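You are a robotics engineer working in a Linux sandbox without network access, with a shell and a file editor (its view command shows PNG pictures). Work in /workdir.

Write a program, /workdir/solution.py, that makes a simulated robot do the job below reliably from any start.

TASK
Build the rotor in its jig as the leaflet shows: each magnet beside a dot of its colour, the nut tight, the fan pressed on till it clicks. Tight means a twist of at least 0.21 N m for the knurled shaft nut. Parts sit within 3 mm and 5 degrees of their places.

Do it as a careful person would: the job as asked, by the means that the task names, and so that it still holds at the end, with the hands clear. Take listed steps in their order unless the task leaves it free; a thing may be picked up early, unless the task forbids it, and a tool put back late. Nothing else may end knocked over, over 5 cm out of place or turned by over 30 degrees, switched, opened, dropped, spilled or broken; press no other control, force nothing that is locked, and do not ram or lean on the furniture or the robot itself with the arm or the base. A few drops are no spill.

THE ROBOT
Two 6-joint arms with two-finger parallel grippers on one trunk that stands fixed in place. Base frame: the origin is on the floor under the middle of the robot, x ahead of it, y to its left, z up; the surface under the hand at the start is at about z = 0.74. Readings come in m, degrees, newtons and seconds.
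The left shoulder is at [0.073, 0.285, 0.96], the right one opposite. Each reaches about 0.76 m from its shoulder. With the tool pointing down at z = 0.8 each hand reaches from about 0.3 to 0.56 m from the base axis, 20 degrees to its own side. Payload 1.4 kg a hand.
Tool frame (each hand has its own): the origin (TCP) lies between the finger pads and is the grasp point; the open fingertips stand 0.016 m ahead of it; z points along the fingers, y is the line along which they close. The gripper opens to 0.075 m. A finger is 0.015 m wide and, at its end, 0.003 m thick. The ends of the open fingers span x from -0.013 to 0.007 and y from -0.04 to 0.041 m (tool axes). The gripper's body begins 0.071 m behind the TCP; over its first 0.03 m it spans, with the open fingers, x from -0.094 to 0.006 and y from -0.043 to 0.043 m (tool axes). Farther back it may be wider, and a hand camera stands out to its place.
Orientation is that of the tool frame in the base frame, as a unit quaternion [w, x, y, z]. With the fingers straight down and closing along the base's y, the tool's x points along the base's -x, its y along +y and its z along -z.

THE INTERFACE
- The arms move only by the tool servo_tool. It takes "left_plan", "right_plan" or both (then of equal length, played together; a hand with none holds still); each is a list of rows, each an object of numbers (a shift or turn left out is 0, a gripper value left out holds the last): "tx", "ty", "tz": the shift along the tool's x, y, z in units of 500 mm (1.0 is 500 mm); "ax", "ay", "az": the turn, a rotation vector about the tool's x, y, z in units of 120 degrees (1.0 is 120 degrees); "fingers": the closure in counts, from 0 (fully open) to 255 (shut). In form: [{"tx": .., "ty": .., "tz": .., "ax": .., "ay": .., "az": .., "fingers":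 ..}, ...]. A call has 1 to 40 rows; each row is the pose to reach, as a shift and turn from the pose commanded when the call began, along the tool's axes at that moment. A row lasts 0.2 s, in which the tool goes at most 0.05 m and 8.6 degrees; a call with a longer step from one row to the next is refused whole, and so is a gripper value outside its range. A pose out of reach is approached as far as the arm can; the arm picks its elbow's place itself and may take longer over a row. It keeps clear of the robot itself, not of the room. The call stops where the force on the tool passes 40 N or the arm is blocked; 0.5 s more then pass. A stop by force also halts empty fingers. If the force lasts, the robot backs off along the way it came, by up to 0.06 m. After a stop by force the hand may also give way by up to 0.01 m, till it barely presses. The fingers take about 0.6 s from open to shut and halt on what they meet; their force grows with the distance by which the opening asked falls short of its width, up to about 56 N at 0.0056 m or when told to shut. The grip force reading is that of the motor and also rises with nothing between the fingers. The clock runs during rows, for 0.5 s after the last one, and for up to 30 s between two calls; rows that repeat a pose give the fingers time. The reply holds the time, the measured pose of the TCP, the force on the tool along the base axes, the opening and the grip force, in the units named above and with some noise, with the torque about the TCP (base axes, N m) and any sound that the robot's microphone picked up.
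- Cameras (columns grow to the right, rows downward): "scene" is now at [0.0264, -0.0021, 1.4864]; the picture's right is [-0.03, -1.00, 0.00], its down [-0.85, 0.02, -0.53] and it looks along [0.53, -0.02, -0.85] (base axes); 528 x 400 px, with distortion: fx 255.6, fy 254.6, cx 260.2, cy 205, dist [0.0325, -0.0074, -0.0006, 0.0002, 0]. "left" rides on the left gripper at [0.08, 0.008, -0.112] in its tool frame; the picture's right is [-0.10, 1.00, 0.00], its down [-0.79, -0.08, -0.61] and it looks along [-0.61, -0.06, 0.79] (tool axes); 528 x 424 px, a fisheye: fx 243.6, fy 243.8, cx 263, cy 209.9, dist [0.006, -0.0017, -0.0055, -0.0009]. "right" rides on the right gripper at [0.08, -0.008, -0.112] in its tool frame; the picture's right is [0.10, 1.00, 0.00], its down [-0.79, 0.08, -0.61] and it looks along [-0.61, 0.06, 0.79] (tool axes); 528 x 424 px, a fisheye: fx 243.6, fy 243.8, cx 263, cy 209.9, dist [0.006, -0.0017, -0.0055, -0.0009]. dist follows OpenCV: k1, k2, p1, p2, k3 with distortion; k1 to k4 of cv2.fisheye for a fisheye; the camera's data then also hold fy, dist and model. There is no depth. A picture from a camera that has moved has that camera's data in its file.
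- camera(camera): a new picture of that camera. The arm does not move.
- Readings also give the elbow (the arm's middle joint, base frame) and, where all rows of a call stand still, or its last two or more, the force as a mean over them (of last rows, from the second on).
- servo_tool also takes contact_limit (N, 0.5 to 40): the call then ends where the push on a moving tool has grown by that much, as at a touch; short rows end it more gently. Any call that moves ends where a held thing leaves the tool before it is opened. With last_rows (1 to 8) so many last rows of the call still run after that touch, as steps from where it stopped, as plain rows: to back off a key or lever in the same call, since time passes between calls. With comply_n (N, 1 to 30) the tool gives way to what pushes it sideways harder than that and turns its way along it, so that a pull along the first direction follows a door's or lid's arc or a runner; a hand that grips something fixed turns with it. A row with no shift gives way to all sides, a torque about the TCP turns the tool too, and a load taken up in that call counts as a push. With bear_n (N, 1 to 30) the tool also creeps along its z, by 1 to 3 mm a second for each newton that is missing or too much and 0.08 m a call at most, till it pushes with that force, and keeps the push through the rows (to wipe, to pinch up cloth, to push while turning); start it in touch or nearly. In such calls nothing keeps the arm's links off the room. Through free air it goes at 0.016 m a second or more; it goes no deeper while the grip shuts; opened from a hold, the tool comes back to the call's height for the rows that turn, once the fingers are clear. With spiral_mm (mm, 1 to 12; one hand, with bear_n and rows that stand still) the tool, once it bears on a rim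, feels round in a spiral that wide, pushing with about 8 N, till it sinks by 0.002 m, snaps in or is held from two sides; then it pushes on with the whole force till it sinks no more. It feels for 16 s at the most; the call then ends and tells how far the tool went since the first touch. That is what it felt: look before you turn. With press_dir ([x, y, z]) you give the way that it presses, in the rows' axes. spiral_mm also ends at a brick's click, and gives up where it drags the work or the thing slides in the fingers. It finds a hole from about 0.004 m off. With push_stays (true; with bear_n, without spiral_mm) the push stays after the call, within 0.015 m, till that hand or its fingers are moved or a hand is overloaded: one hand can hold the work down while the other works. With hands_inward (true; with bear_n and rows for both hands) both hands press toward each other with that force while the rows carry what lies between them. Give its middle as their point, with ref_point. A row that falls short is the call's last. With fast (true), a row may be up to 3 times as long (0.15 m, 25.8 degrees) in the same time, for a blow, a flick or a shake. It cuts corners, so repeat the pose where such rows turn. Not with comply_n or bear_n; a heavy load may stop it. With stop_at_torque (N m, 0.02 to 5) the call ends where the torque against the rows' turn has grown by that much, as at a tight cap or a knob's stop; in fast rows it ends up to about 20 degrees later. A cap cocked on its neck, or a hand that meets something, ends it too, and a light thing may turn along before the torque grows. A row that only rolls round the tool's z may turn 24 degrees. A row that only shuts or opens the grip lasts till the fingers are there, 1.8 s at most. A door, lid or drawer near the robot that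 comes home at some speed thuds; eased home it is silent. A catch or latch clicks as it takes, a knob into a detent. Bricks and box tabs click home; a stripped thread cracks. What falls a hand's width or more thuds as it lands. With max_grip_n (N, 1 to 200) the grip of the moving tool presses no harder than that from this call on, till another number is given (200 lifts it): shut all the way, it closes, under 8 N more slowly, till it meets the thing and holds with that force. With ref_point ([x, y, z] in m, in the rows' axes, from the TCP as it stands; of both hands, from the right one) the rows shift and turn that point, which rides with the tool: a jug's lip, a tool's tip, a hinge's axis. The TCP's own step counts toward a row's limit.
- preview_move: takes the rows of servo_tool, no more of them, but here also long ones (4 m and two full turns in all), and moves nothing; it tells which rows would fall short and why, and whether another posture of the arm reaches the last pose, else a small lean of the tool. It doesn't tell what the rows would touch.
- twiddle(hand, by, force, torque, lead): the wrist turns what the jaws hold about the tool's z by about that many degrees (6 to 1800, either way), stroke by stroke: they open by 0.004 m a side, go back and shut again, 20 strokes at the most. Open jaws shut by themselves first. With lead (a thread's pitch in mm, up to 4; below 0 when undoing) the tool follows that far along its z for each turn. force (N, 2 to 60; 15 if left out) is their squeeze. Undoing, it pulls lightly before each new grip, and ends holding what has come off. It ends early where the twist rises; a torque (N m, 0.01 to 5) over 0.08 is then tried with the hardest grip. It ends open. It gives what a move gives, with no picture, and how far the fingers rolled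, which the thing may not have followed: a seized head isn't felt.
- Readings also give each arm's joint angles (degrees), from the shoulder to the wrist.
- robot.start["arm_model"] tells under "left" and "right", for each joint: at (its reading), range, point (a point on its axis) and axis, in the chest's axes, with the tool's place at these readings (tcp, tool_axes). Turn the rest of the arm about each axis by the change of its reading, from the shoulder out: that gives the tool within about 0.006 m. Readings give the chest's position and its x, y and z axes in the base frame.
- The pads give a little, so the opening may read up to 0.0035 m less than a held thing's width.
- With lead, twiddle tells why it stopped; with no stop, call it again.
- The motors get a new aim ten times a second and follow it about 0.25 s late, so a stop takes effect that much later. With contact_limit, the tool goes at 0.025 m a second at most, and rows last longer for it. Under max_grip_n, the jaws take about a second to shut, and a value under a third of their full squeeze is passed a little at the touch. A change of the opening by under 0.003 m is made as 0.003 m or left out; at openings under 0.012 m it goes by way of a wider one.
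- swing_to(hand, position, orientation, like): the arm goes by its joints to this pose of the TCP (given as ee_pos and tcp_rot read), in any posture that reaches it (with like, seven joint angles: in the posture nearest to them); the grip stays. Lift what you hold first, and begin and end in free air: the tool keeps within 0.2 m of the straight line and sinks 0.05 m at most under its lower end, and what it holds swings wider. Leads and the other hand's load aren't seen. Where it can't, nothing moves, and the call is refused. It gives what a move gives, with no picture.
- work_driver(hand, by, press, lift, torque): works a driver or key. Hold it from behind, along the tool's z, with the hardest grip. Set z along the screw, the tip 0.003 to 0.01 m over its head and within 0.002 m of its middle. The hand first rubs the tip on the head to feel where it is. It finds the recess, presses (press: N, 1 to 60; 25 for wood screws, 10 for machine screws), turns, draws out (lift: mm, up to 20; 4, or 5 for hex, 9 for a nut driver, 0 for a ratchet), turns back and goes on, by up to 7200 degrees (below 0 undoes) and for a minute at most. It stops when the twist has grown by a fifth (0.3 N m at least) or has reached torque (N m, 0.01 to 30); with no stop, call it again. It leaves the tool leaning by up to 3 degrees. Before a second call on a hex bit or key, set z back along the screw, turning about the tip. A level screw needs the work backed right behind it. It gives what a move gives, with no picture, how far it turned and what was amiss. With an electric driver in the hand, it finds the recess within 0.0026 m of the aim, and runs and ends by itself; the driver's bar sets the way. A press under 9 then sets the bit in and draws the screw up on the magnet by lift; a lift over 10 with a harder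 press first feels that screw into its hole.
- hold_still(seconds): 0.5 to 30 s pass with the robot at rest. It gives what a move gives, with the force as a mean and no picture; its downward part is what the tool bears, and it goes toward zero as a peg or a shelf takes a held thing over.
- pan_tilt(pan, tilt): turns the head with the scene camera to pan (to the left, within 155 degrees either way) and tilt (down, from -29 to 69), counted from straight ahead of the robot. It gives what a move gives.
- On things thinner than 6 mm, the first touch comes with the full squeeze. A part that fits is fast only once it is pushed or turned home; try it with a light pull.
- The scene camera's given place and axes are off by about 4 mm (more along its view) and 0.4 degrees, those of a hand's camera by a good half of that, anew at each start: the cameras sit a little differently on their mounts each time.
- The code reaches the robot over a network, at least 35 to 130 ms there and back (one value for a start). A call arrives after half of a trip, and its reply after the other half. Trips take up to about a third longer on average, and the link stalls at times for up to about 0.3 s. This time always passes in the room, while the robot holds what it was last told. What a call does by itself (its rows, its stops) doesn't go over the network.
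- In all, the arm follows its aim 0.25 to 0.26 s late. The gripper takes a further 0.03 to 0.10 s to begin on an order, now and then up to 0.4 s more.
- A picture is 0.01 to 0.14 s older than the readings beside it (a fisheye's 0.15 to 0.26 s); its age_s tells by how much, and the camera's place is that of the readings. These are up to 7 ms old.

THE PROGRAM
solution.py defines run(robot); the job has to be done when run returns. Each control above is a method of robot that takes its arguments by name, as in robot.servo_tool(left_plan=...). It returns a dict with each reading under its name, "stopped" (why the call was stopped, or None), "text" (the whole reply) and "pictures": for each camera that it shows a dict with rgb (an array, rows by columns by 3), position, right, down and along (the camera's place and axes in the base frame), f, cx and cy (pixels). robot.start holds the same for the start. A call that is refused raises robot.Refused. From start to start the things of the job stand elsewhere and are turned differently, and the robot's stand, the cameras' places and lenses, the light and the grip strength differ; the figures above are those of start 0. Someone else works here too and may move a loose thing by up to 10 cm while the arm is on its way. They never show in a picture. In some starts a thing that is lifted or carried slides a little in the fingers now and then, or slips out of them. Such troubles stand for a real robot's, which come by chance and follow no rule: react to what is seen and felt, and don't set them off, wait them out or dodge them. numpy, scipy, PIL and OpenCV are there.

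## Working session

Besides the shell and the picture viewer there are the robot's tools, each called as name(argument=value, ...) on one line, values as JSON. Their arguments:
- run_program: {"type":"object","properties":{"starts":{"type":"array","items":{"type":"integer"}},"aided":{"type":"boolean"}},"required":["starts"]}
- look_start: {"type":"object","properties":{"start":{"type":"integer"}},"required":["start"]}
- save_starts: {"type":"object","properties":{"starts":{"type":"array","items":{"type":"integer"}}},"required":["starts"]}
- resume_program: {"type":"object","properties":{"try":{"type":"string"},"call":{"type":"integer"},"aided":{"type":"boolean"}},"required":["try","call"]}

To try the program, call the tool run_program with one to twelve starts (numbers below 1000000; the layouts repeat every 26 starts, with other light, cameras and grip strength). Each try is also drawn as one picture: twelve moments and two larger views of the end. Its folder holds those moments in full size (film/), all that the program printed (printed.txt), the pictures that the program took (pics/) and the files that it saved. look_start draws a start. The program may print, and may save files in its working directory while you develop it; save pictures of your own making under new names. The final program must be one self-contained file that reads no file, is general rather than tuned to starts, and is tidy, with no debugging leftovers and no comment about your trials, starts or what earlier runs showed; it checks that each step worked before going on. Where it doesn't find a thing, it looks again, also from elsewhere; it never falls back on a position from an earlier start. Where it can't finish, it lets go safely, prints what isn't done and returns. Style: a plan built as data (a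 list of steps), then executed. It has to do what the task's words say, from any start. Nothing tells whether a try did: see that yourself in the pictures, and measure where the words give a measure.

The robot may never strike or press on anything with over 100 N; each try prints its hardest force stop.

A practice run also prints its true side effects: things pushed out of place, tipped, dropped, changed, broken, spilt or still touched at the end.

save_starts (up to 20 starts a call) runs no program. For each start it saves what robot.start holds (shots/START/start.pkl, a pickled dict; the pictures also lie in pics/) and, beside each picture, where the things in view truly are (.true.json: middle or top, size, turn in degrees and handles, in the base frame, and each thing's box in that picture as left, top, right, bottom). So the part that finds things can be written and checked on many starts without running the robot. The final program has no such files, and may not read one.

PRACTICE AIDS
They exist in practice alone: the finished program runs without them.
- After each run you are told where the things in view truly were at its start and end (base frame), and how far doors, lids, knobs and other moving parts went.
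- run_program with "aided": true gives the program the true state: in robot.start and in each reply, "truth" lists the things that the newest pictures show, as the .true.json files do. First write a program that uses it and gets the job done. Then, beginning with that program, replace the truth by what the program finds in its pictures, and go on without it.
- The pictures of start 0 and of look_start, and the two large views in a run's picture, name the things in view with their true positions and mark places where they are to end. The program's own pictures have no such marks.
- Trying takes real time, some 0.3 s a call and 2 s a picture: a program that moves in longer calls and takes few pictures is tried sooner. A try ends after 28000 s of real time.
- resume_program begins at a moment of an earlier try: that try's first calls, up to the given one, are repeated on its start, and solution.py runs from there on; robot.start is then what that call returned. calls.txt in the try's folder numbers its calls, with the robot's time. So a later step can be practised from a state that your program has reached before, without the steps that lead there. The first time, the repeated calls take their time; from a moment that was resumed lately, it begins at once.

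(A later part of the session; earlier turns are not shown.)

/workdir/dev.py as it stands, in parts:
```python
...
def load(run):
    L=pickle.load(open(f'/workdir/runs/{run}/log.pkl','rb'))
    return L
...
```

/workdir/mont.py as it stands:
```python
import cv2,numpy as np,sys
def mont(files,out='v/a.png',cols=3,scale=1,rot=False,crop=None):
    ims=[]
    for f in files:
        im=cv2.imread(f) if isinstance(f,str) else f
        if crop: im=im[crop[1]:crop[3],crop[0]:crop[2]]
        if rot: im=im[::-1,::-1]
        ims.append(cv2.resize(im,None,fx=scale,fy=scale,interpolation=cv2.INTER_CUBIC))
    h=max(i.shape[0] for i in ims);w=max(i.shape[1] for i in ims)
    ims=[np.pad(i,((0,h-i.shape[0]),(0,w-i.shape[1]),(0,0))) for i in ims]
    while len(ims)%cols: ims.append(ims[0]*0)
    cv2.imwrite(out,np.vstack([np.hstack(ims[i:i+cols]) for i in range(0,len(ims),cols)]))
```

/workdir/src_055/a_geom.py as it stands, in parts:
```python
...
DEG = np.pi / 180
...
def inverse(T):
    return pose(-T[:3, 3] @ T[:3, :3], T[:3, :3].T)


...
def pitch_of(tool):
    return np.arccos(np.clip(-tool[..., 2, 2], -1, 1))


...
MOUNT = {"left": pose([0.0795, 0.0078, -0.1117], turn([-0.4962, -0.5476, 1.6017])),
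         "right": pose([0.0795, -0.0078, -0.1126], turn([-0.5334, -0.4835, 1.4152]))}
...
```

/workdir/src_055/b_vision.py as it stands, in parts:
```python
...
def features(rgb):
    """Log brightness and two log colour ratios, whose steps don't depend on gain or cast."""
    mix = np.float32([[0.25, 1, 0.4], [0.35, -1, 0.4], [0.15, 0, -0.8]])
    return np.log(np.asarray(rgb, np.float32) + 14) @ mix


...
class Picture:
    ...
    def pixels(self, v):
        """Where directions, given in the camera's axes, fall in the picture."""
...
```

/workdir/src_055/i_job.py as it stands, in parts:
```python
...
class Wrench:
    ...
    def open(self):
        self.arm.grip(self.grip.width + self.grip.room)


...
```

```bash
cd /workdir && rm -rf src_055 && cp -r src src_055 && cat t64.py && python3 t64.py 055; python3 t64.py 054
```

```text
from dev import *
for r in sorted(glob.glob('runs/%s*'%sys.argv[1])):
    L=load(os.path.basename(r));cur={};out=[]
    for e in L:
        if e[0]=='call':
            for t in e[4].get('truth') or []:
                if t['name'] in KIND: cur[KIND[t['name']]]=(t['yaw']+90+180)%360-180
        if e[0]=='mark' and str(e[2]).startswith('step') and int(e[2][4:])>1:
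            out.append('%s:%d/%d'%(e[2][4:],cur['shaft'],cur['core'])+('/n%d'%cur['nut'] if int(e[2][4:])>11 else ''))
    print(r[9:],*out)
start100 2:1/-6 3:1/1 4:0/0 5:0/0 6:-1/-1 7:-1/-1 8:-1/-1 9:-1/-1 10:0/0 11:0/0 12:-9/-9/n-36 13:-7/-7/n-34 14:-6/-6/n-34 15:1/0/n-27
start101 2:0/87 3:0/1 4:0/1 5:0/0 6:-1/0 7:0/0 8:0/0 9:0/1 10:0/1 11:0/0 12:-9/-8/n110 13:-6/-6/n113 14:-5/-5/n114 15:0/1/n120
start102 2:0/-122 3:0/-1 4:0/-1 5:0/-1 6:0/-1 7:0/-1 8:0/-1 9:0/-1 10:0/-1 11:0/-1 12:-9/-8/n68 13:-8/-8/n69 14:-7/-7/n69 15:1/1/n77
start103 2:0/10 3:1/1 4:1/2 5:1/2 6:0/1 7:0/1 8:0/1 9:0/1 10:0/1 11:0/1 12:-9/-8/n157 13:-8/-7/n158 14:-7/-6/n159 15:1/2/n167
start104 2:1/-11 3:0/0 4:1/0 5:0/0 6:0/-1 7:0/-1 8:0/-1 9:0/-1 10:0/-1 11:0/-1 12:-9/-9/n167 13:-7/-7/n169 14:-6/-7/n170 15:1/0/n177
start76 2:1/-122 3:0/-1 4:0/-1 5:0/-1 6:0/-1 7:0/-1 8:-1/-2 9:-1/-2 10:-1/-2 11:-1/-2 12:-9/-10/n53 13:-5/-6/n57 14:-4/-5/n58 15:-1/-2/n61
start80 2:-2/-64 3:-1/-2 4:-1/-2 5:-1/-2 6:0/0 7:0/0 8:0/0 9:0/0 10:0/0 11:0/0 12:-9/-9/n-180 13:-8/-8/n-179 14:-7/-7/n-178 15:1/1/n-170
start88 2:2/77 3:0/3 4:0/2 5:0/2 6:0/3 7:0/3 8:1/3 9:-1/1 10:-1/1 11:-1/1 12:-9/-11/n35 13:-7/-9/n36 14:-7/-9/n37 15:1/-1/n44
start94 2:-1/150 3:-1/0 4:-1/0 5:-1/0 6:-1/0 7:-1/0 8:-1/0 9:-1/-1 10:-1/-1 11:0/-5 12:-9/-13/n105 13:-8/-12/n106 14:-7/-12/n107 15:0/-4/n114
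start97 2:0/56 3:-1/-3 4:0/-3 5:0/-3 6:-1/-4 7:-1/-3 8:-1/-4 9:-1/-4 10:0/-3 11:0/-3 12:-9/-12/n40 13:-7/-10/n41 14:-7/-9/n42 15:1/-2/n49
start98 2:1/9 3:0/0 4:0/0 5:0/0 6:0/0 7:0/0 8:0/-1 9:-2/-2 10:-2/-2 11:-2/-2 12:-9/-10/n56 13:-4/-4/n61 14:-3/-4/n61 15:1/0/n65
start99 2:-1/-47 3:-3/-3 4:-3/-3 5:-3/-3 6:-3/-3 7:-3/-3 8:-3/-3 9:-2/-2 10:-2/-2 11:-2/-2 12:-9/-9/n-66 13:-6/-6/n-63 14:-6/-6/n-63 15:1/1/n-56
start82 2:4/-173 3:1/1 4:0/1 5:0/1 6:0/0 7:0/0 8:0/0 9:0/0 10:0/0 11:0/0 12:-16/-16/n84 13:-6/-6/n94 14:-6/-6/n94 15:1/2/n102
start85 2:-1/96 3:0/2 4:0/1 5:-1/1 6:0/2 7:0/1 8:0/1 9:-1/0 10:-1/0 11:-1/0 12:-9/-8/n-55 13:-5/-4/n-51 14:-4/-3/n-50 15:2/3/n-44
start86 2:-2/150 3:-1/-1 4:-2/-2 5:-2/-2 6:-2/-2 7:-1/-2 8:-1/-1 9:-1/-1 10:-1/-1 11:-1/-1 12:-9/-9/n8 13:-7/-8/n10 14:-7/-7/n10 15:1/0/n18
start88 2:1/77 3:0/2 4:2/4 5:2/4 6:2/4 7:1/3 8:0/2 9:0/2 10:0/2 11:0/2 12:-9/-7/n47 13:-6/-5/n49 14:-6/-5/n50 15:1/3/n57
start89 2:0/26 3:0/2 4:0/1 5:0/1 6:0/2 7:0/1 8:-1/0 9:-1/1 10:-1/1 11:-1/1 12:-9/-8/n-19 13:-8/-7/n-18 14:-7/-6/n-18 15:1/3/n-9
start90 2:1/-111 3:0/0 4:0/0 5:0/0 6:0/0 7:0/0 8:1/1 9:1/1 10:1/1 11:1/1 12:-9/-9/n105 13:-8/-8/n106 14:-7/-7/n107 15:1/1/n115
start91 2:1/110 3:0/2 4:0/2 5:-1/1 6:-1/0 7:-1/1 8:-1/0 9:-1/0 10:-1/0 11:-1/0 12:-9/-7/n126 13:-8/-6/n127 14:-7/-5/n128 15:1/3/n136
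start92 2:0/-130 3:0/0 4:0/0 5:0/0 6:0/0 7:0/0 8:0/0 9:0/0 10:0/0 11:0/0 12:-9/-9/n-97 13:-8/-8/n-96 14:-7/-7/n-95 15:0/0/n-88
start93 2:0/77 3:0/1 4:1/1 5:1/1 6:0/0 7:0/0 8:0/0 9:0/0 10:0/0 11:0/0 12:-17/-17/n-75 13:-9/-8/n-66 14:-7/-7/n-65 15:1/1/n-57
start94 2:-1/150 3:0/1 4:0/1 5:1/2 6:0/1 7:0/1 8:0/1 9:0/1 10:0/1 11:0/-1 12:-9/-10/n-132 13:-7/-8/n-130 14:-6/-8/n-130 15:0/-1/n-124
start95 2:0/116 3:0/0 4:0/0 5:0/0 6:0/0 7:0/0 8:0/0 9:0/0 10:0/0 11:0/0 12:-9/-9/n145 13:-7/-7/n147 14:-7/-7/n147 15:0/0/n155
start96 2:0/-127 3:0/0 4:0/0 5:0/0 6:0/0 7:0/-1 8:-1/-2 9:-2/-2 10:-2/-2 11:-2/-2 12:-9/-10/n-125 13:-8/-9/n-125 14:-7/-8/n-124 15:1/0/n-116
```

```bash
cd /workdir && cat src/*.py > solution.py && python3 -m py_compile solution.py && awk 'length>120' solution.py | wc -l && wc -l solution.py && grep -n "truth\|open(\|pickle\|print(" solution.py && sed -n 1,40p solution.py && (python3 -m pyflakes solution.py 2>/dev/null || true)
```

```text
0
1918 solution.py
1730:    def open(self):
1836:            wrench.open()
1863:        wrench.open()
1878:                    print(f"{step.text}: {trouble}")
1890:                print(f"letting go: {trouble}")
1916:            print("Not done:", "; ".join(step.text for step in PLAN[number:-1]))
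1918:    print(f"The rotor is built: the nut took {job.twist:.2f} N m and the fan clicked.")
"""Build the rotor in its jig: shaft, core, six magnets, end ring, nut and fan.

The outlines of the parts are fitted to the pictures, which tells both where the parts are and how far the arms truly
are from their readings. PLAN, at the end, lists the steps; each has a check and is done again till that passes."""

import copy
import time
from collections import namedtuple

import cv2
import numpy as np
from scipy.linalg import block_diag
from scipy.optimize import linear_sum_assignment
from scipy.spatial import ConvexHull
from scipy.spatial.transform import Rotation
from scipy.stats import siegelslopes

MM = 0.001
DEG = np.pi / 180
TABLE = 0.74
UP = np.array([0.0, 0.0, 1.0])
HANDS = ("left", "right")


# ---------------------------------------------------------------- poses

def unit(v):
    return v / (np.linalg.norm(v, axis=-1, keepdims=True) + 1e-12)


def wrap(angle):
    return (angle + np.pi) % (2 * np.pi) - np.pi


def turn(vector):
    return Rotation.from_rotvec(vector).as_matrix()


def pose(position, rotation=None):
    out = np.eye(4)
```

run_program(starts=[105,106,107,108,109,110,111,112,113,114,115,116], aided=false)

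```text
start 105: the program ran to its end; ended at 1096 s after 742 calls; force stops 0; side effects: none; picture: runs/056_start105/film.png
truly, at the start (base frame, m): collared shaft middle [0.442, 0.198, 0.797], turned -151.0 degrees; slotted core middle [0.498, 0.067, 0.756], turned -99.0 degrees; brass end ring middle [0.65, -0.15, 0.747], turned 98.0 degrees; red magnet middle [0.45, -0.26, 0.761], turned -112.0 degrees; blue magnet middle [0.432, -0.304, 0.761], turned -112.0 degrees; red magnet middle [0.414, -0.347, 0.761], turned -112.0 degrees; blue magnet middle [0.494, -0.278, 0.761], turned -112.0 degrees; red magnet middle [0.477, -0.322, 0.761], turned -112.0 degrees; blue magnet middle [0.459, -0.365, 0.761], turned -112.0 degrees; knurled shaft nut middle [0.588, -0.253, 0.746], turned 127.0 degrees; cooling fan middle [0.784, -0.278, 0.747], turned 12.0 degrees; magnet holder middle [0.454, -0.313, 0.747], turned -112.0 degrees
truly, at the end (base frame, m): collared shaft middle [0.535, -0.1, 0.814], turned -89.0 degrees; slotted core middle [0.535, -0.1, 0.811], turned -90.0 degrees; brass end ring middle [0.535, -0.1, 0.833], turned 111.0 degrees; red magnet middle [0.545, -0.118, 0.811], turned -150.0 degrees; blue magnet middle [0.525, -0.118, 0.811], turned -31.0 degrees; red magnet middle [0.515, -0.1, 0.811], turned -90.0 degrees; blue magnet middle [0.556, -0.1, 0.811], turned -90.0 degrees; knurled shaft nut middle [0.535, -0.1, 0.846], turned 147.0 degrees; cooling fan middle [0.535, -0.1, 0.862], turned 60.0 degrees; magnet holder middle [0.454, -0.313, 0.747], turned -112.0 degrees
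The rotor is built: the nut took 0.34 N m and the fan clicked.

start 106: the program ran to its end; ended at 1199 s after 813 calls; force stops 0; side effects: none; picture: runs/056_start106/film.png
truly, at the start (base frame, m): collared shaft middle [0.395, 0.127, 0.797], turned -50.0 degrees; slotted core middle [0.647, 0.039, 0.756], turned -154.0 degrees; brass end ring middle [0.43, 0.221, 0.747], turned 126.0 degrees; red magnet middle [0.407, 0.003, 0.761], turned -55.0 degrees; blue magnet middle [0.434, -0.035, 0.761], turned -55.0 degrees; red magnet middle [0.461, -0.074, 0.761], turned -55.0 degrees; blue magnet middle [0.446, 0.031, 0.761], turned -55.0 degrees; red magnet middle [0.473, -0.008, 0.761], turned -55.0 degrees; blue magnet middle [0.5, -0.046, 0.761], turned -55.0 degrees; knurled shaft nut middle [0.619, -0.086, 0.746], turned 108.0 degrees; cooling fan middle [0.673, -0.16, 0.747], turned -2.0 degrees; magnet holder middle [0.454, -0.022, 0.747], turned -55.0 degrees; shaft holder middle [0.605, 0.24, 0.754], turned -90.0 degrees
truly, at the end (base frame, m): collared shaft middle [0.535, 0.1, 0.814], turned -89.0 degrees; slotted core middle [0.535, 0.1, 0.811], turned -89.0 degrees; brass end ring middle [0.535, 0.099, 0.833], turned 171.0 degrees; knurled shaft nut middle [0.535, 0.1, 0.846], turned 102.0 degrees; cooling fan middle [0.535, 0.1, 0.862], turned 34.0 degrees
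The rotor is built: the nut took 0.33 N m and the fan clicked.

start 107: the program ran to its end; ended at 1266 s after 835 calls; force stops 0; side effects: none; picture: runs/056_start107/film.png
truly, at the start (base frame, m): collared shaft middle [0.44, 0.122, 0.797], turned 103.0 degrees; slotted core middle [0.43, 0.009, 0.756], turned 153.0 degrees; brass end ring middle [0.457, 0.223, 0.747], turned -119.0 degrees; red magnet middle [0.422, -0.076, 0.761], turned -86.0 degrees; blue magnet middle [0.426, -0.123, 0.761], turned -86.0 degrees; red magnet middle [0.43, -0.17, 0.761], turned -86.0 degrees; blue magnet middle [0.47, -0.073, 0.761], turned -86.0 degrees; red magnet middle [0.474, -0.119, 0.761], turned -86.0 degrees; blue magnet middle [0.477, -0.166, 0.761], turned -86.0 degrees; knurled shaft nut middle [0.6, -0.118, 0.746], turned 76.0 degrees; cooling fan middle [0.711, -0.23, 0.747], turned -125.0 degrees; magnet holder middle [0.45, -0.121, 0.747], turned -86.0 degrees; shaft holder middle [0.605, 0.19, 0.754], turned -90.0 degrees
truly, at the end (base frame, m): collared shaft middle [0.535, 0.05, 0.814], turned -89.0 degrees; slotted core middle [0.535, 0.05, 0.811], turned -90.0 degrees; brass end ring middle [0.535, 0.05, 0.833], turned 163.0 degrees; knurled shaft nut middle [0.535, 0.05, 0.846], turned 51.0 degrees; cooling fan middle [0.535, 0.05, 0.862], turned -94.0 degrees
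set the shaft into the jig: the shaft slipped out of the fingers
The rotor is built: the nut took 0.36 N m and the fan clicked.

start 108: the program ran to its end; ended at 1163 s after 756 calls; force stops 0; side effects: none; picture: runs/056_start108/film.png
truly, at the start (base frame, m): collared shaft middle [0.659, 0.132, 0.797], turned 21.0 degrees; slotted core middle [0.387, 0.075, 0.756], turned 97.0 degrees; brass end ring middle [0.489, 0.452, 0.747], turned 142.0 degrees; red magnet middle [0.471, -0.055, 0.761], turned -90.0 degrees; blue magnet middle [0.471, -0.102, 0.761], turned -90.0 degrees; red magnet middle [0.472, -0.149, 0.761], turned -90.0 degrees; blue magnet middle [0.519, -0.055, 0.761], turned -90.0 degrees; red magnet middle [0.519, -0.102, 0.761], turned -90.0 degrees; blue magnet middle [0.52, -0.149, 0.761], turned -90.0 degrees; knurled shaft nut middle [0.685, 0.014, 0.746], turned 22.0 degrees; cooling fan middle [0.655, -0.088, 0.747], turned -38.0 degrees; magnet holder middle [0.495, -0.102, 0.747], turned -90.0 degrees; shaft holder middle [0.605, 0.24, 0.754], turned -90.0 degrees
truly, at the end (base frame, m): collared shaft middle [0.535, 0.1, 0.814], turned -89.0 degrees; slotted core middle [0.535, 0.1, 0.811], turned -90.0 degrees; brass end ring middle [0.535, 0.1, 0.833], turned 156.0 degrees; knurled shaft nut middle [0.535, 0.1, 0.846], turned 16.0 degrees; cooling fan middle [0.535, 0.1, 0.862], turned -47.0 degrees
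The rotor is built: the nut took 0.34 N m and the fan clicked.

start 109: the program ran to its end; ended at 1033 s after 717 calls; force stops 0; side effects: none; picture: runs/056_start109/film.png
truly, at the start (base frame, m): collared shaft middle [0.642, -0.242, 0.797], turned -162.0 degrees; slotted core middle [0.447, -0.16, 0.756], turned 141.0 degrees; brass end ring middle [0.482, 0.043, 0.747], turned -167.0 degrees; red magnet middle [0.483, -0.277, 0.761], turned -95.0 degrees; blue magnet middle [0.479, -0.324, 0.761], turned -95.0 degrees; red magnet middle [0.475, -0.371, 0.761], turned -95.0 degrees; blue magnet middle [0.531, -0.281, 0.761], turned -95.0 degrees; red magnet middle [0.527, -0.328, 0.761], turned -95.0 degrees; blue magnet middle [0.523, -0.375, 0.761], turned -95.0 degrees; knurled shaft nut middle [0.662, -0.109, 0.746], turned -147.0 degrees; cooling fan middle [0.685, -0.36, 0.747], turned 24.0 degrees; magnet holder middle [0.503, -0.326, 0.747], turned -95.0 degrees; shaft holder middle [0.605, 0.04, 0.754], turned -90.0 degrees
truly, at the end (base frame, m): collared shaft middle [0.535, -0.1, 0.814], turned -90.0 degrees; slotted core middle [0.535, -0.1, 0.811], turned -90.0 degrees; brass end ring middle [0.535, -0.1, 0.833], turned -153.0 degrees; knurled shaft nut middle [0.535, -0.1, 0.846], turned -168.0 degrees; cooling fan middle [0.535, -0.1, 0.862], turned 68.0 degrees; magnet holder middle [0.503, -0.326, 0.747], turned -94.0 degrees
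The rotor is built: the nut took 0.34 N m and the fan clicked.

start 110: the program ran to its end; ended at 1310 s after 857 calls; force stops 0; side effects: none; picture: runs/056_start110/film.png
truly, at the start (base frame, m): collared shaft middle [0.436, 0.118, 0.797], turned -36.0 degrees; slotted core middle [0.615, 0.381, 0.756], turned 30.0 degrees; brass end ring middle [0.465, 0.276, 0.747], turned 83.0 degrees; red magnet middle [0.414, -0.009, 0.761], turned -58.0 degrees; blue magnet middle [0.438, -0.049, 0.761], turned -58.0 degrees; red magnet middle [0.463, -0.089, 0.761], turned -58.0 degrees; blue magnet middle [0.455, 0.016, 0.761], turned -58.0 degrees; red magnet middle [0.479, -0.024, 0.761], turned -58.0 degrees; blue magnet middle [0.504, -0.064, 0.761], turned -58.0 degrees; knurled shaft nut middle [0.625, -0.064, 0.746], turned -44.0 degrees; cooling fan middle [0.647, -0.15, 0.747], turned 35.0 degrees
truly, at the end (base frame, m): collared shaft middle [0.585, 0.05, 0.814], turned -88.0 degrees; slotted core middle [0.585, 0.05, 0.811], turned -87.0 degrees; brass end ring middle [0.585, 0.05, 0.833], turned 11.0 degrees; knurled shaft nut middle [0.585, 0.05, 0.846], turned -67.0 degrees; cooling fan middle [0.585, 0.05, 0.862], turned 59.0 degrees
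The rotor is built: the nut took 0.41 N m and the fan clicked.

start 111: the program ran to its end; ended at 1186 s after 757 calls; force stops 0; side effects: none; picture: runs/056_start111/film.png
truly, at the start (base frame, m): collared shaft middle [0.344, 0.137, 0.797], turned -103.0 degrees; slotted core middle [0.413, 0.029, 0.756], turned 6.0 degrees; brass end ring middle [0.511, 0.432, 0.747], turned -93.0 degrees; red magnet middle [0.453, -0.067, 0.761], turned -72.0 degrees; blue magnet middle [0.468, -0.112, 0.761], turned -72.0 degrees; red magnet middle [0.483, -0.156, 0.761], turned -72.0 degrees; blue magnet middle [0.498, -0.052, 0.761], turned -72.0 degrees; red magnet middle [0.513, -0.097, 0.761], turned -72.0 degrees; blue magnet middle [0.528, -0.141, 0.761], turned -72.0 degrees; knurled shaft nut middle [0.667, 0.012, 0.746], turned -144.0 degrees; cooling fan middle [0.656, -0.08, 0.747], turned 173.0 degrees; magnet holder middle [0.491, -0.104, 0.747], turned -72.0 degrees
truly, at the end (base frame, m): collared shaft middle [0.585, 0.1, 0.814], turned -88.0 degrees; slotted core middle [0.585, 0.1, 0.811], turned -88.0 degrees; brass end ring middle [0.585, 0.1, 0.833], turned -166.0 degrees; knurled shaft nut middle [0.585, 0.1, 0.846], turned -136.0 degrees; cooling fan middle [0.585, 0.1, 0.862], turned 162.0 degrees
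The rotor is built: the nut took 0.37 N m and the fan clicked.

start 112: the program ran to its end; ended at 1099 s after 744 calls; force stops 0; side effects: none; picture: runs/056_start112/film.png
truly, at the start (base frame, m): collared shaft middle [0.605, -0.061, 0.797], turned 102.0 degrees; slotted core middle [0.458, 0.056, 0.756], turned 60.0 degrees; brass end ring middle [0.346, -0.009, 0.747], turned -119.0 degrees; red magnet middle [0.302, -0.135, 0.761], turned -58.0 degrees; blue magnet middle [0.327, -0.175, 0.761], turned -58.0 degrees; red magnet middle [0.352, -0.215, 0.761], turned -58.0 degrees; blue magnet middle [0.343, -0.11, 0.761], turned -58.0 degrees; red magnet middle [0.368, -0.15, 0.761], turned -58.0 degrees; blue magnet middle [0.392, -0.19, 0.761], turned -58.0 degrees; knurled shaft nut middle [0.569, -0.174, 0.746], turned -63.0 degrees; cooling fan middle [0.57, -0.265, 0.747], turned -171.0 degrees; magnet holder middle [0.347, -0.163, 0.747], turned -58.0 degrees; shaft holder middle [0.555, 0.04, 0.754], turned -90.0 degrees
truly, at the end (base frame, m): collared shaft middle [0.485, -0.1, 0.814], turned -89.0 degrees; slotted core middle [0.485, -0.1, 0.811], turned -89.0 degrees; brass end ring middle [0.485, -0.1, 0.833], turned 160.0 degrees; red magnet middle [0.495, -0.082, 0.811], turned -29.0 degrees; blue magnet middle [0.475, -0.083, 0.811], turned 31.0 degrees; red magnet middle [0.465, -0.101, 0.811], turned -89.0 degrees; blue magnet middle [0.475, -0.118, 0.811], turned -29.0 degrees; cooling fan middle [0.485, -0.1, 0.862], turned 177.0 degrees; magnet holder middle [0.352, -0.161, 0.747], turned -58.0 degrees
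The rotor is built: the nut took 0.36 N m and the fan clicked.

start 113: the program ran to its end; ended at 1155 s after 755 calls; force stops 0; side effects: none; picture: runs/056_start113/film.png
truly, at the start (base frame, m): collared shaft middle [0.519, 0.345, 0.797], turned -77.0 degrees; slotted core middle [0.424, 0.107, 0.756], turned -126.0 degrees; brass end ring middle [0.643, 0.009, 0.747], turned -53.0 degrees; red magnet middle [0.394, -0.132, 0.761], turned -84.0 degrees; blue magnet middle [0.399, -0.179, 0.761], turned -84.0 degrees; red magnet middle [0.404, -0.225, 0.761], turned -84.0 degrees; blue magnet middle [0.442, -0.127, 0.761], turned -84.0 degrees; red magnet middle [0.447, -0.174, 0.761], turned -84.0 degrees; blue magnet middle [0.452, -0.22, 0.761], turned -84.0 degrees; knurled shaft nut middle [0.51, -0.173, 0.746], turned -123.0 degrees; cooling fan middle [0.57, -0.314, 0.747], turned 54.0 degrees; shaft holder middle [0.605, 0.14, 0.754], turned -90.0 degrees; magnet holder middle [0.423, -0.176, 0.747], turned -84.0 degrees
truly, at the end (base frame, m): collared shaft middle [0.535, 0.0, 0.814], turned -89.0 degrees; slotted core middle [0.535, 0.0, 0.811], turned -91.0 degrees; brass end ring middle [0.535, 0.0, 0.833], turned -9.0 degrees; knurled shaft nut middle [0.535, 0.0, 0.846], turned -134.0 degrees; cooling fan middle [0.535, 0.0, 0.862], turned 102.0 degrees; magnet holder middle [0.426, -0.176, 0.747], turned -84.0 degrees
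lay the end ring on: the ring slipped out of the fingers
set the fan on: stopped in row 6 (right hand): the held thing left the tool; the commanded pose is now the measured one
letting go: the fan slipped out of the fingers
The rotor is built: the nut took 0.33 N m and the fan clicked.

start 114: the program ran to its end; ended at 1220 s after 779 calls; force stops 0; side effects: none; picture: runs/056_start114/film.png
truly, at the start (base frame, m): collared shaft middle [0.45, 0.163, 0.797], turned 122.0 degrees; slotted core middle [0.568, 0.435, 0.756], turned -13.0 degrees; brass end ring middle [0.421, 0.278, 0.747], turned 170.0 degrees; red magnet middle [0.432, -0.022, 0.761], turned -60.0 degrees; blue magnet middle [0.456, -0.063, 0.761], turned -60.0 degrees; red magnet middle [0.479, -0.103, 0.761], turned -60.0 degrees; blue magnet middle [0.473, 0.002, 0.761], turned -60.0 degrees; red magnet middle [0.497, -0.039, 0.761], turned -60.0 degrees; blue magnet middle [0.521, -0.079, 0.761], turned -60.0 degrees; knurled shaft nut middle [0.602, 0.024, 0.746], turned -42.0 degrees; cooling fan middle [0.649, -0.064, 0.747], turned 180.0 degrees; magnet holder middle [0.476, -0.051, 0.747], turned -60.0 degrees; shaft holder middle [0.655, 0.29, 0.754], turned -90.0 degrees
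truly, at the end (base frame, m): collared shaft middle [0.585, 0.15, 0.814], turned -89.0 degrees; slotted core middle [0.585, 0.15, 0.811], turned -87.0 degrees; brass end ring middle [0.585, 0.15, 0.833], turned -140.0 degrees; knurled shaft nut middle [0.585, 0.15, 0.846], turned -49.0 degrees; cooling fan middle [0.585, 0.15, 0.862], turned -131.0 degrees
The rotor is built: the nut took 0.33 N m and the fan clicked.

start 115: the program ran to its end; ended at 1129 s after 719 calls; force stops 0; side effects: none; picture: runs/056_start115/film.png
truly, at the start (base frame, m): collared shaft middle [0.333, 0.143, 0.797], turned -141.0 degrees; slotted core middle [0.598, 0.102, 0.756], turned -64.0 degrees; brass end ring middle [0.539, 0.395, 0.747], turned -18.0 degrees; red magnet middle [0.396, -0.065, 0.761], turned -73.0 degrees; blue magnet middle [0.41, -0.11, 0.761], turned -73.0 degrees; red magnet middle [0.423, -0.155, 0.761], turned -73.0 degrees; blue magnet middle [0.442, -0.051, 0.761], turned -73.0 degrees; red magnet middle [0.456, -0.096, 0.761], turned -73.0 degrees; blue magnet middle [0.469, -0.141, 0.761], turned -73.0 degrees; knurled shaft nut middle [0.573, 0.034, 0.746], turned -93.0 degrees; cooling fan middle [0.601, -0.099, 0.747], turned 5.0 degrees; shaft holder middle [0.555, 0.24, 0.754], turned -90.0 degrees; magnet holder middle [0.433, -0.103, 0.747], turned -73.0 degrees
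truly, at the end (base frame, m): collared shaft middle [0.485, 0.1, 0.814], turned -89.0 degrees; slotted core middle [0.485, 0.1, 0.811], turned -89.0 degrees; brass end ring middle [0.485, 0.099, 0.833], turned -16.0 degrees; knurled shaft nut middle [0.485, 0.1, 0.846], turned -104.0 degrees; cooling fan middle [0.485, 0.1, 0.862], turned -10.0 degrees
The rotor is built: the nut took 0.36 N m and the fan clicked.

start 116: the program ran to its end; ended at 1271 s after 813 calls; force stops 0; side effects: none; picture: runs/056_start116/film.png
truly, at the start (base frame, m): collared shaft middle [0.458, 0.229, 0.797], turned 162.0 degrees; slotted core middle [0.484, 0.396, 0.756], turned 159.0 degrees; brass end ring middle [0.409, 0.107, 0.747], turned -157.0 degrees; red magnet middle [0.518, -0.035, 0.761], turned -126.0 degrees; blue magnet middle [0.491, -0.073, 0.761], turned -126.0 degrees; red magnet middle [0.463, -0.111, 0.761], turned -126.0 degrees; blue magnet middle [0.557, -0.063, 0.761], turned -126.0 degrees; red magnet middle [0.53, -0.101, 0.761], turned -126.0 degrees; blue magnet middle [0.502, -0.14, 0.761], turned -126.0 degrees; knurled shaft nut middle [0.633, -0.065, 0.746], turned 47.0 degrees; cooling fan middle [0.656, -0.177, 0.747], turned 172.0 degrees; magnet holder middle [0.51, -0.087, 0.747], turned -126.0 degrees
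truly, at the end (base frame, m): collared shaft middle [0.535, 0.1, 0.814], turned -89.0 degrees; slotted core middle [0.535, 0.1, 0.811], turned -89.0 degrees; brass end ring middle [0.535, 0.1, 0.833], turned 160.0 degrees; knurled shaft nut middle [0.535, 0.1, 0.846], turned 24.0 degrees; cooling fan middle [0.535, 0.1, 0.862], turned -169.0 degrees
set the shaft into the jig: the shaft slipped out of the fingers
slide the core onto the shaft: the core slipped out of the fingers
slide the core onto the shaft: the core slipped out of the fingers
The rotor is built: the nut took 0.42 N m and the fan clicked.
```

```bash
cd /workdir && cp solution.py final_056.py && ls runs/056_start113 && ls runs/056_start113/pics | head -6 && cat runs/056_start113/pics/$(ls runs/056_start113/pics | grep json | sed -n 30p) | head -c 600; echo; sed -n 1,12p runs/056_start113/calls.txt | cut -c1-200; grep -n -i "heard\|snap\|click\|thud\|crack" runs/056_start*/calls.txt | head -30 | cut -c1-200
```

```text
calls.txt
film
film.png
pics
printed.txt
solution.py
000_left.json
000_left.png
000_right.json
000_right.png
000_scene.json
000_scene.png
{"position": [0.4332, -0.0847, 0.9496], "right": [-0.6679, 0.7443, 0.0001], "down": [0.2176, 0.1951, 0.9563], "along": [0.7118, 0.6387, -0.2923], "f": 243.6, "cx": 263.0, "cy": 209.9, "fy": 243.8, "dist": [0.006, -0.0017, -0.0055, -0.0009], "model": "fisheye", "age_s": 0.211}
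1 0.8 s swing_to
2 2.0 s servo_tool
3 2.8 s swing_to
4 4.1 s servo_tool
5 7.4 s servo_tool
6 8.5 s pan_tilt
7 9.1 s camera
8 14.1 s servo_tool
9 14.7 s camera
10 16.7 s servo_tool
11 17.4 s camera
12 21.6 s servo_tool
```

View /workdir/runs/056_start116/film.png

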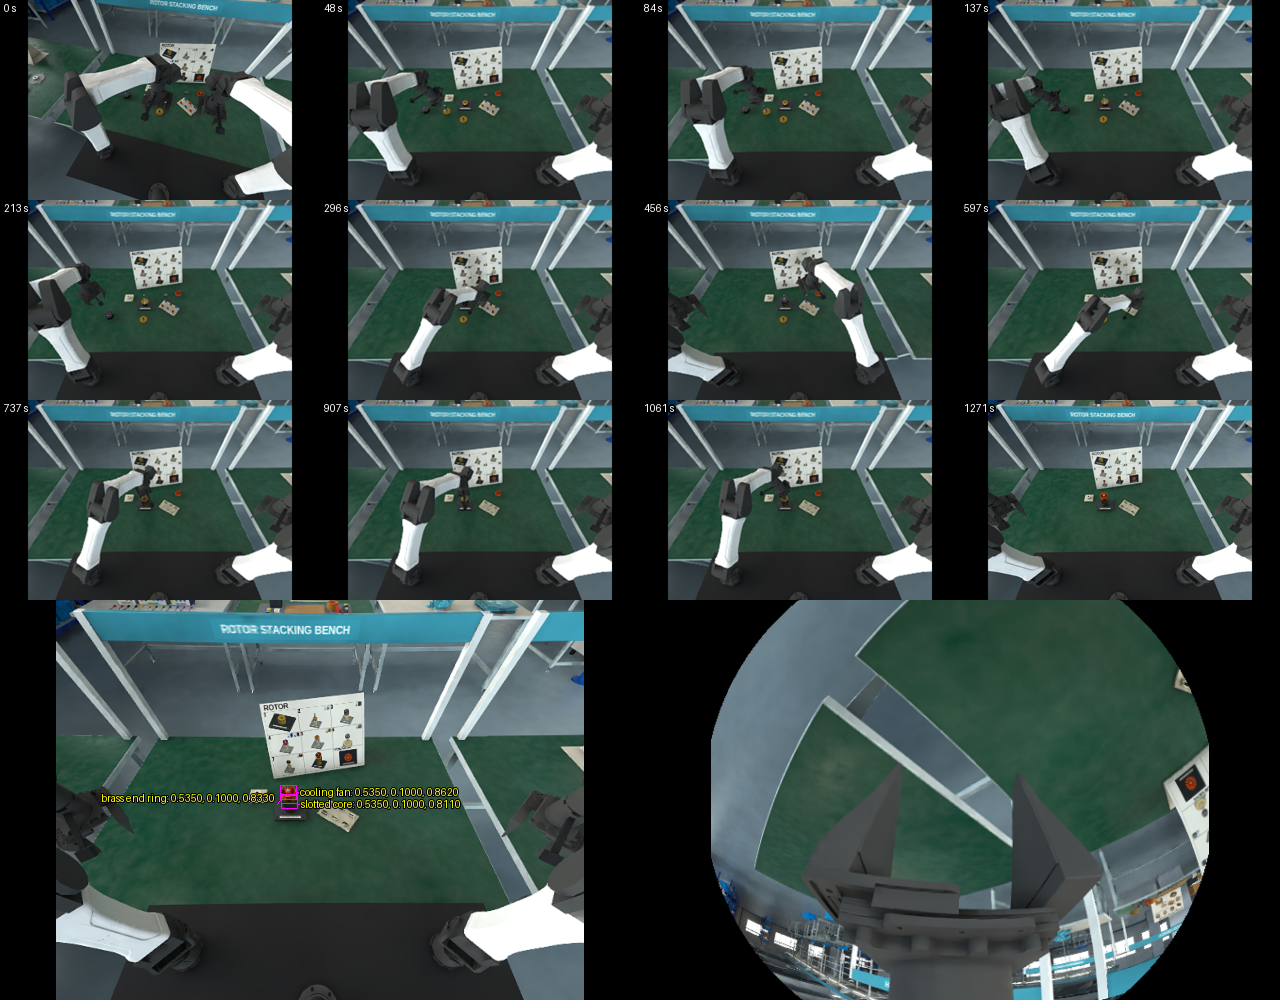

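```bash
cd /workdir && cat > t81.py <<'EOF'
# last slot check of each unaided try
from dev import *
import json,re
JIG=eval(sys.argv[2]);ims=[]
for r in sorted(glob.glob('runs/%s*'%sys.argv[1])):
    s=int(r.split('start')[1]);j=np.r_[JIG[s],.827];hits=[]
    for f in sorted(glob.glob(r+'/pics/*.json'),key=lambda f:int(os.path.basename(f).split('_')[0])):
        if 'scene' in f: continue
        d=json.load(open(f));name=f.split('_')[-1][:-5];d['rgb']=np.zeros((4,4,3));p=Picture(d);T=p.told@inverse(MOUNT[name])
        if abs(pitch_of(T)/DEG-20)<6 and 10<np.linalg.norm(T[:2,3]-j[:2])*1e3<45 and .872<T[2,3]<.925: hits.append((f,p))
    best=None
    for f,p in hits:
        im=cv2.imread(f[:-4]+'png');u=p.pixels((j-p.told[:3,3])@p.told[:3,:3]);c=cv2.getRectSubPix(im,(110,110),(float(u[0]),float(u[1])))[::-1,::-1]
        F=features(c[...,::-1]);blue=(F[...,2]<np.median(F[...,2])-.4).sum()
        if blue>60: best=(f,c)
    im=cv2.resize(np.ascontiguousarray(best[1]),None,fx=3.4,fy=3.4,interpolation=cv2.INTER_CUBIC);cv2.putText(im,'%d %s'%(s,os.path.basename(best[0])[:-5]),(5,20),0,.6,(0,255,255),2);ims.append(im)
mont(ims,'v/a.png',cols=4)
EOF
python3 t81.py 056 "{105:(.535,-.1),106:(.535,.1),107:(.535,.05),108:(.535,.1),109:(.535,-.1),110:(.585,.05),111:(.585,.1),112:(.485,-.1),113:(.535,0),114:(.585,.15),115:(.485,.1),116:(.535,.1)}"
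```

```text
Traceback (most recent call last):
  File "/workdir/t81.py", line 16, in <module>
    im=cv2.resize(np.ascontiguousarray(best[1]),None,fx=3.4,fy=3.4,interpolation=cv2.INTER_CUBIC);cv2.putText(im,'%d %s'%(s,os.path.basename(best[0])[:-5]),(5,20),0,.6,(0,255,255),2);ims.append(im)
                                       ~~~~^^^
TypeError: 'NoneType' object is not subscriptable
```

View /workdir/v/a.png

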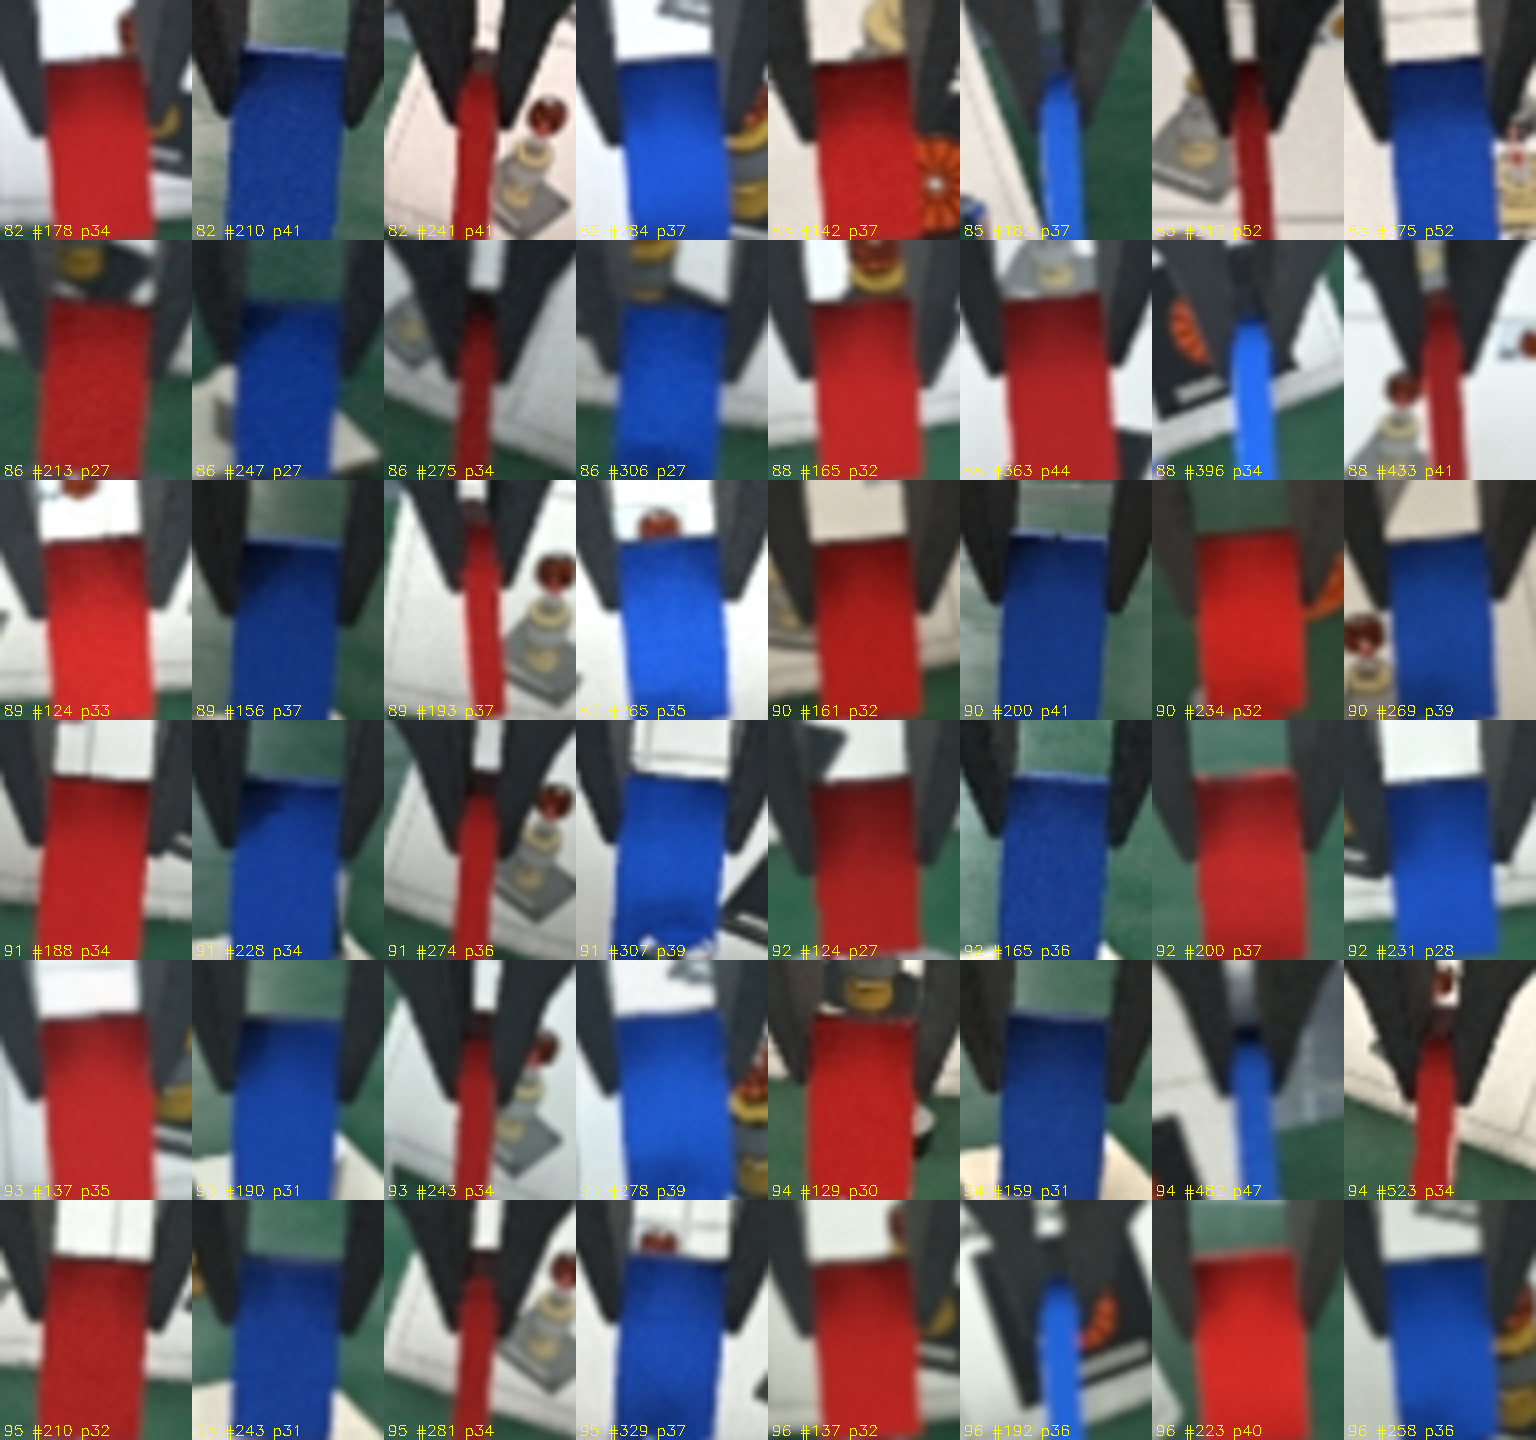

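```bash
cd /workdir && cmp solution.py final_056.py && echo same && cat t81.py && ls runs | tail -14 && ls runs/056_start105 && ls runs/056_start105/pics | wc -l && cat runs/056_start105/printed.txt | head -80
```

```text
same
# last slot check of each unaided try
from dev import *
import json,re
JIG=eval(sys.argv[2]);ims=[]
for r in sorted(glob.glob('runs/%s*'%sys.argv[1])):
    s=int(r.split('start')[1]);j=np.r_[JIG[s],.827];hits=[]
    for f in sorted(glob.glob(r+'/pics/*.json'),key=lambda f:int(os.path.basename(f).split('_')[0])):
        if 'scene' in f: continue
        d=json.load(open(f));name=f.split('_')[-1][:-5];d['rgb']=np.zeros((4,4,3));p=Picture(d);T=p.told@inverse(MOUNT[name])
        if abs(pitch_of(T)/DEG-20)<6 and 10<np.linalg.norm(T[:2,3]-j[:2])*1e3<45 and .872<T[2,3]<.925: hits.append((f,p))
    best=None
    for f,p in hits:
        im=cv2.imread(f[:-4]+'png');u=p.pixels((j-p.told[:3,3])@p.told[:3,:3]);c=cv2.getRectSubPix(im,(110,110),(float(u[0]),float(u[1])))[::-1,::-1]
        F=features(c[...,::-1]);blue=(F[...,2]<np.median(F[...,2])-.4).sum()
        if blue>60: best=(f,c)
    im=cv2.resize(np.ascontiguousarray(best[1]),None,fx=3.4,fy=3.4,interpolation=cv2.INTER_CUBIC);cv2.putText(im,'%d %s'%(s,os.path.basename(best[0])[:-5]),(5,20),0,.6,(0,255,255),2);ims.append(im)
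mont(ims,'v/a.png',cols=4)
055_start98
055_start99
056_start105
056_start106
056_start107
056_start108
056_start109
056_start110
056_start111
056_start112
056_start113
056_start114
056_start115
056_start116
calls.txt
film
film.png
pics
printed.txt
solution.py
362
The rotor is built: the nut took 0.34 N m and the fan clicked.
```

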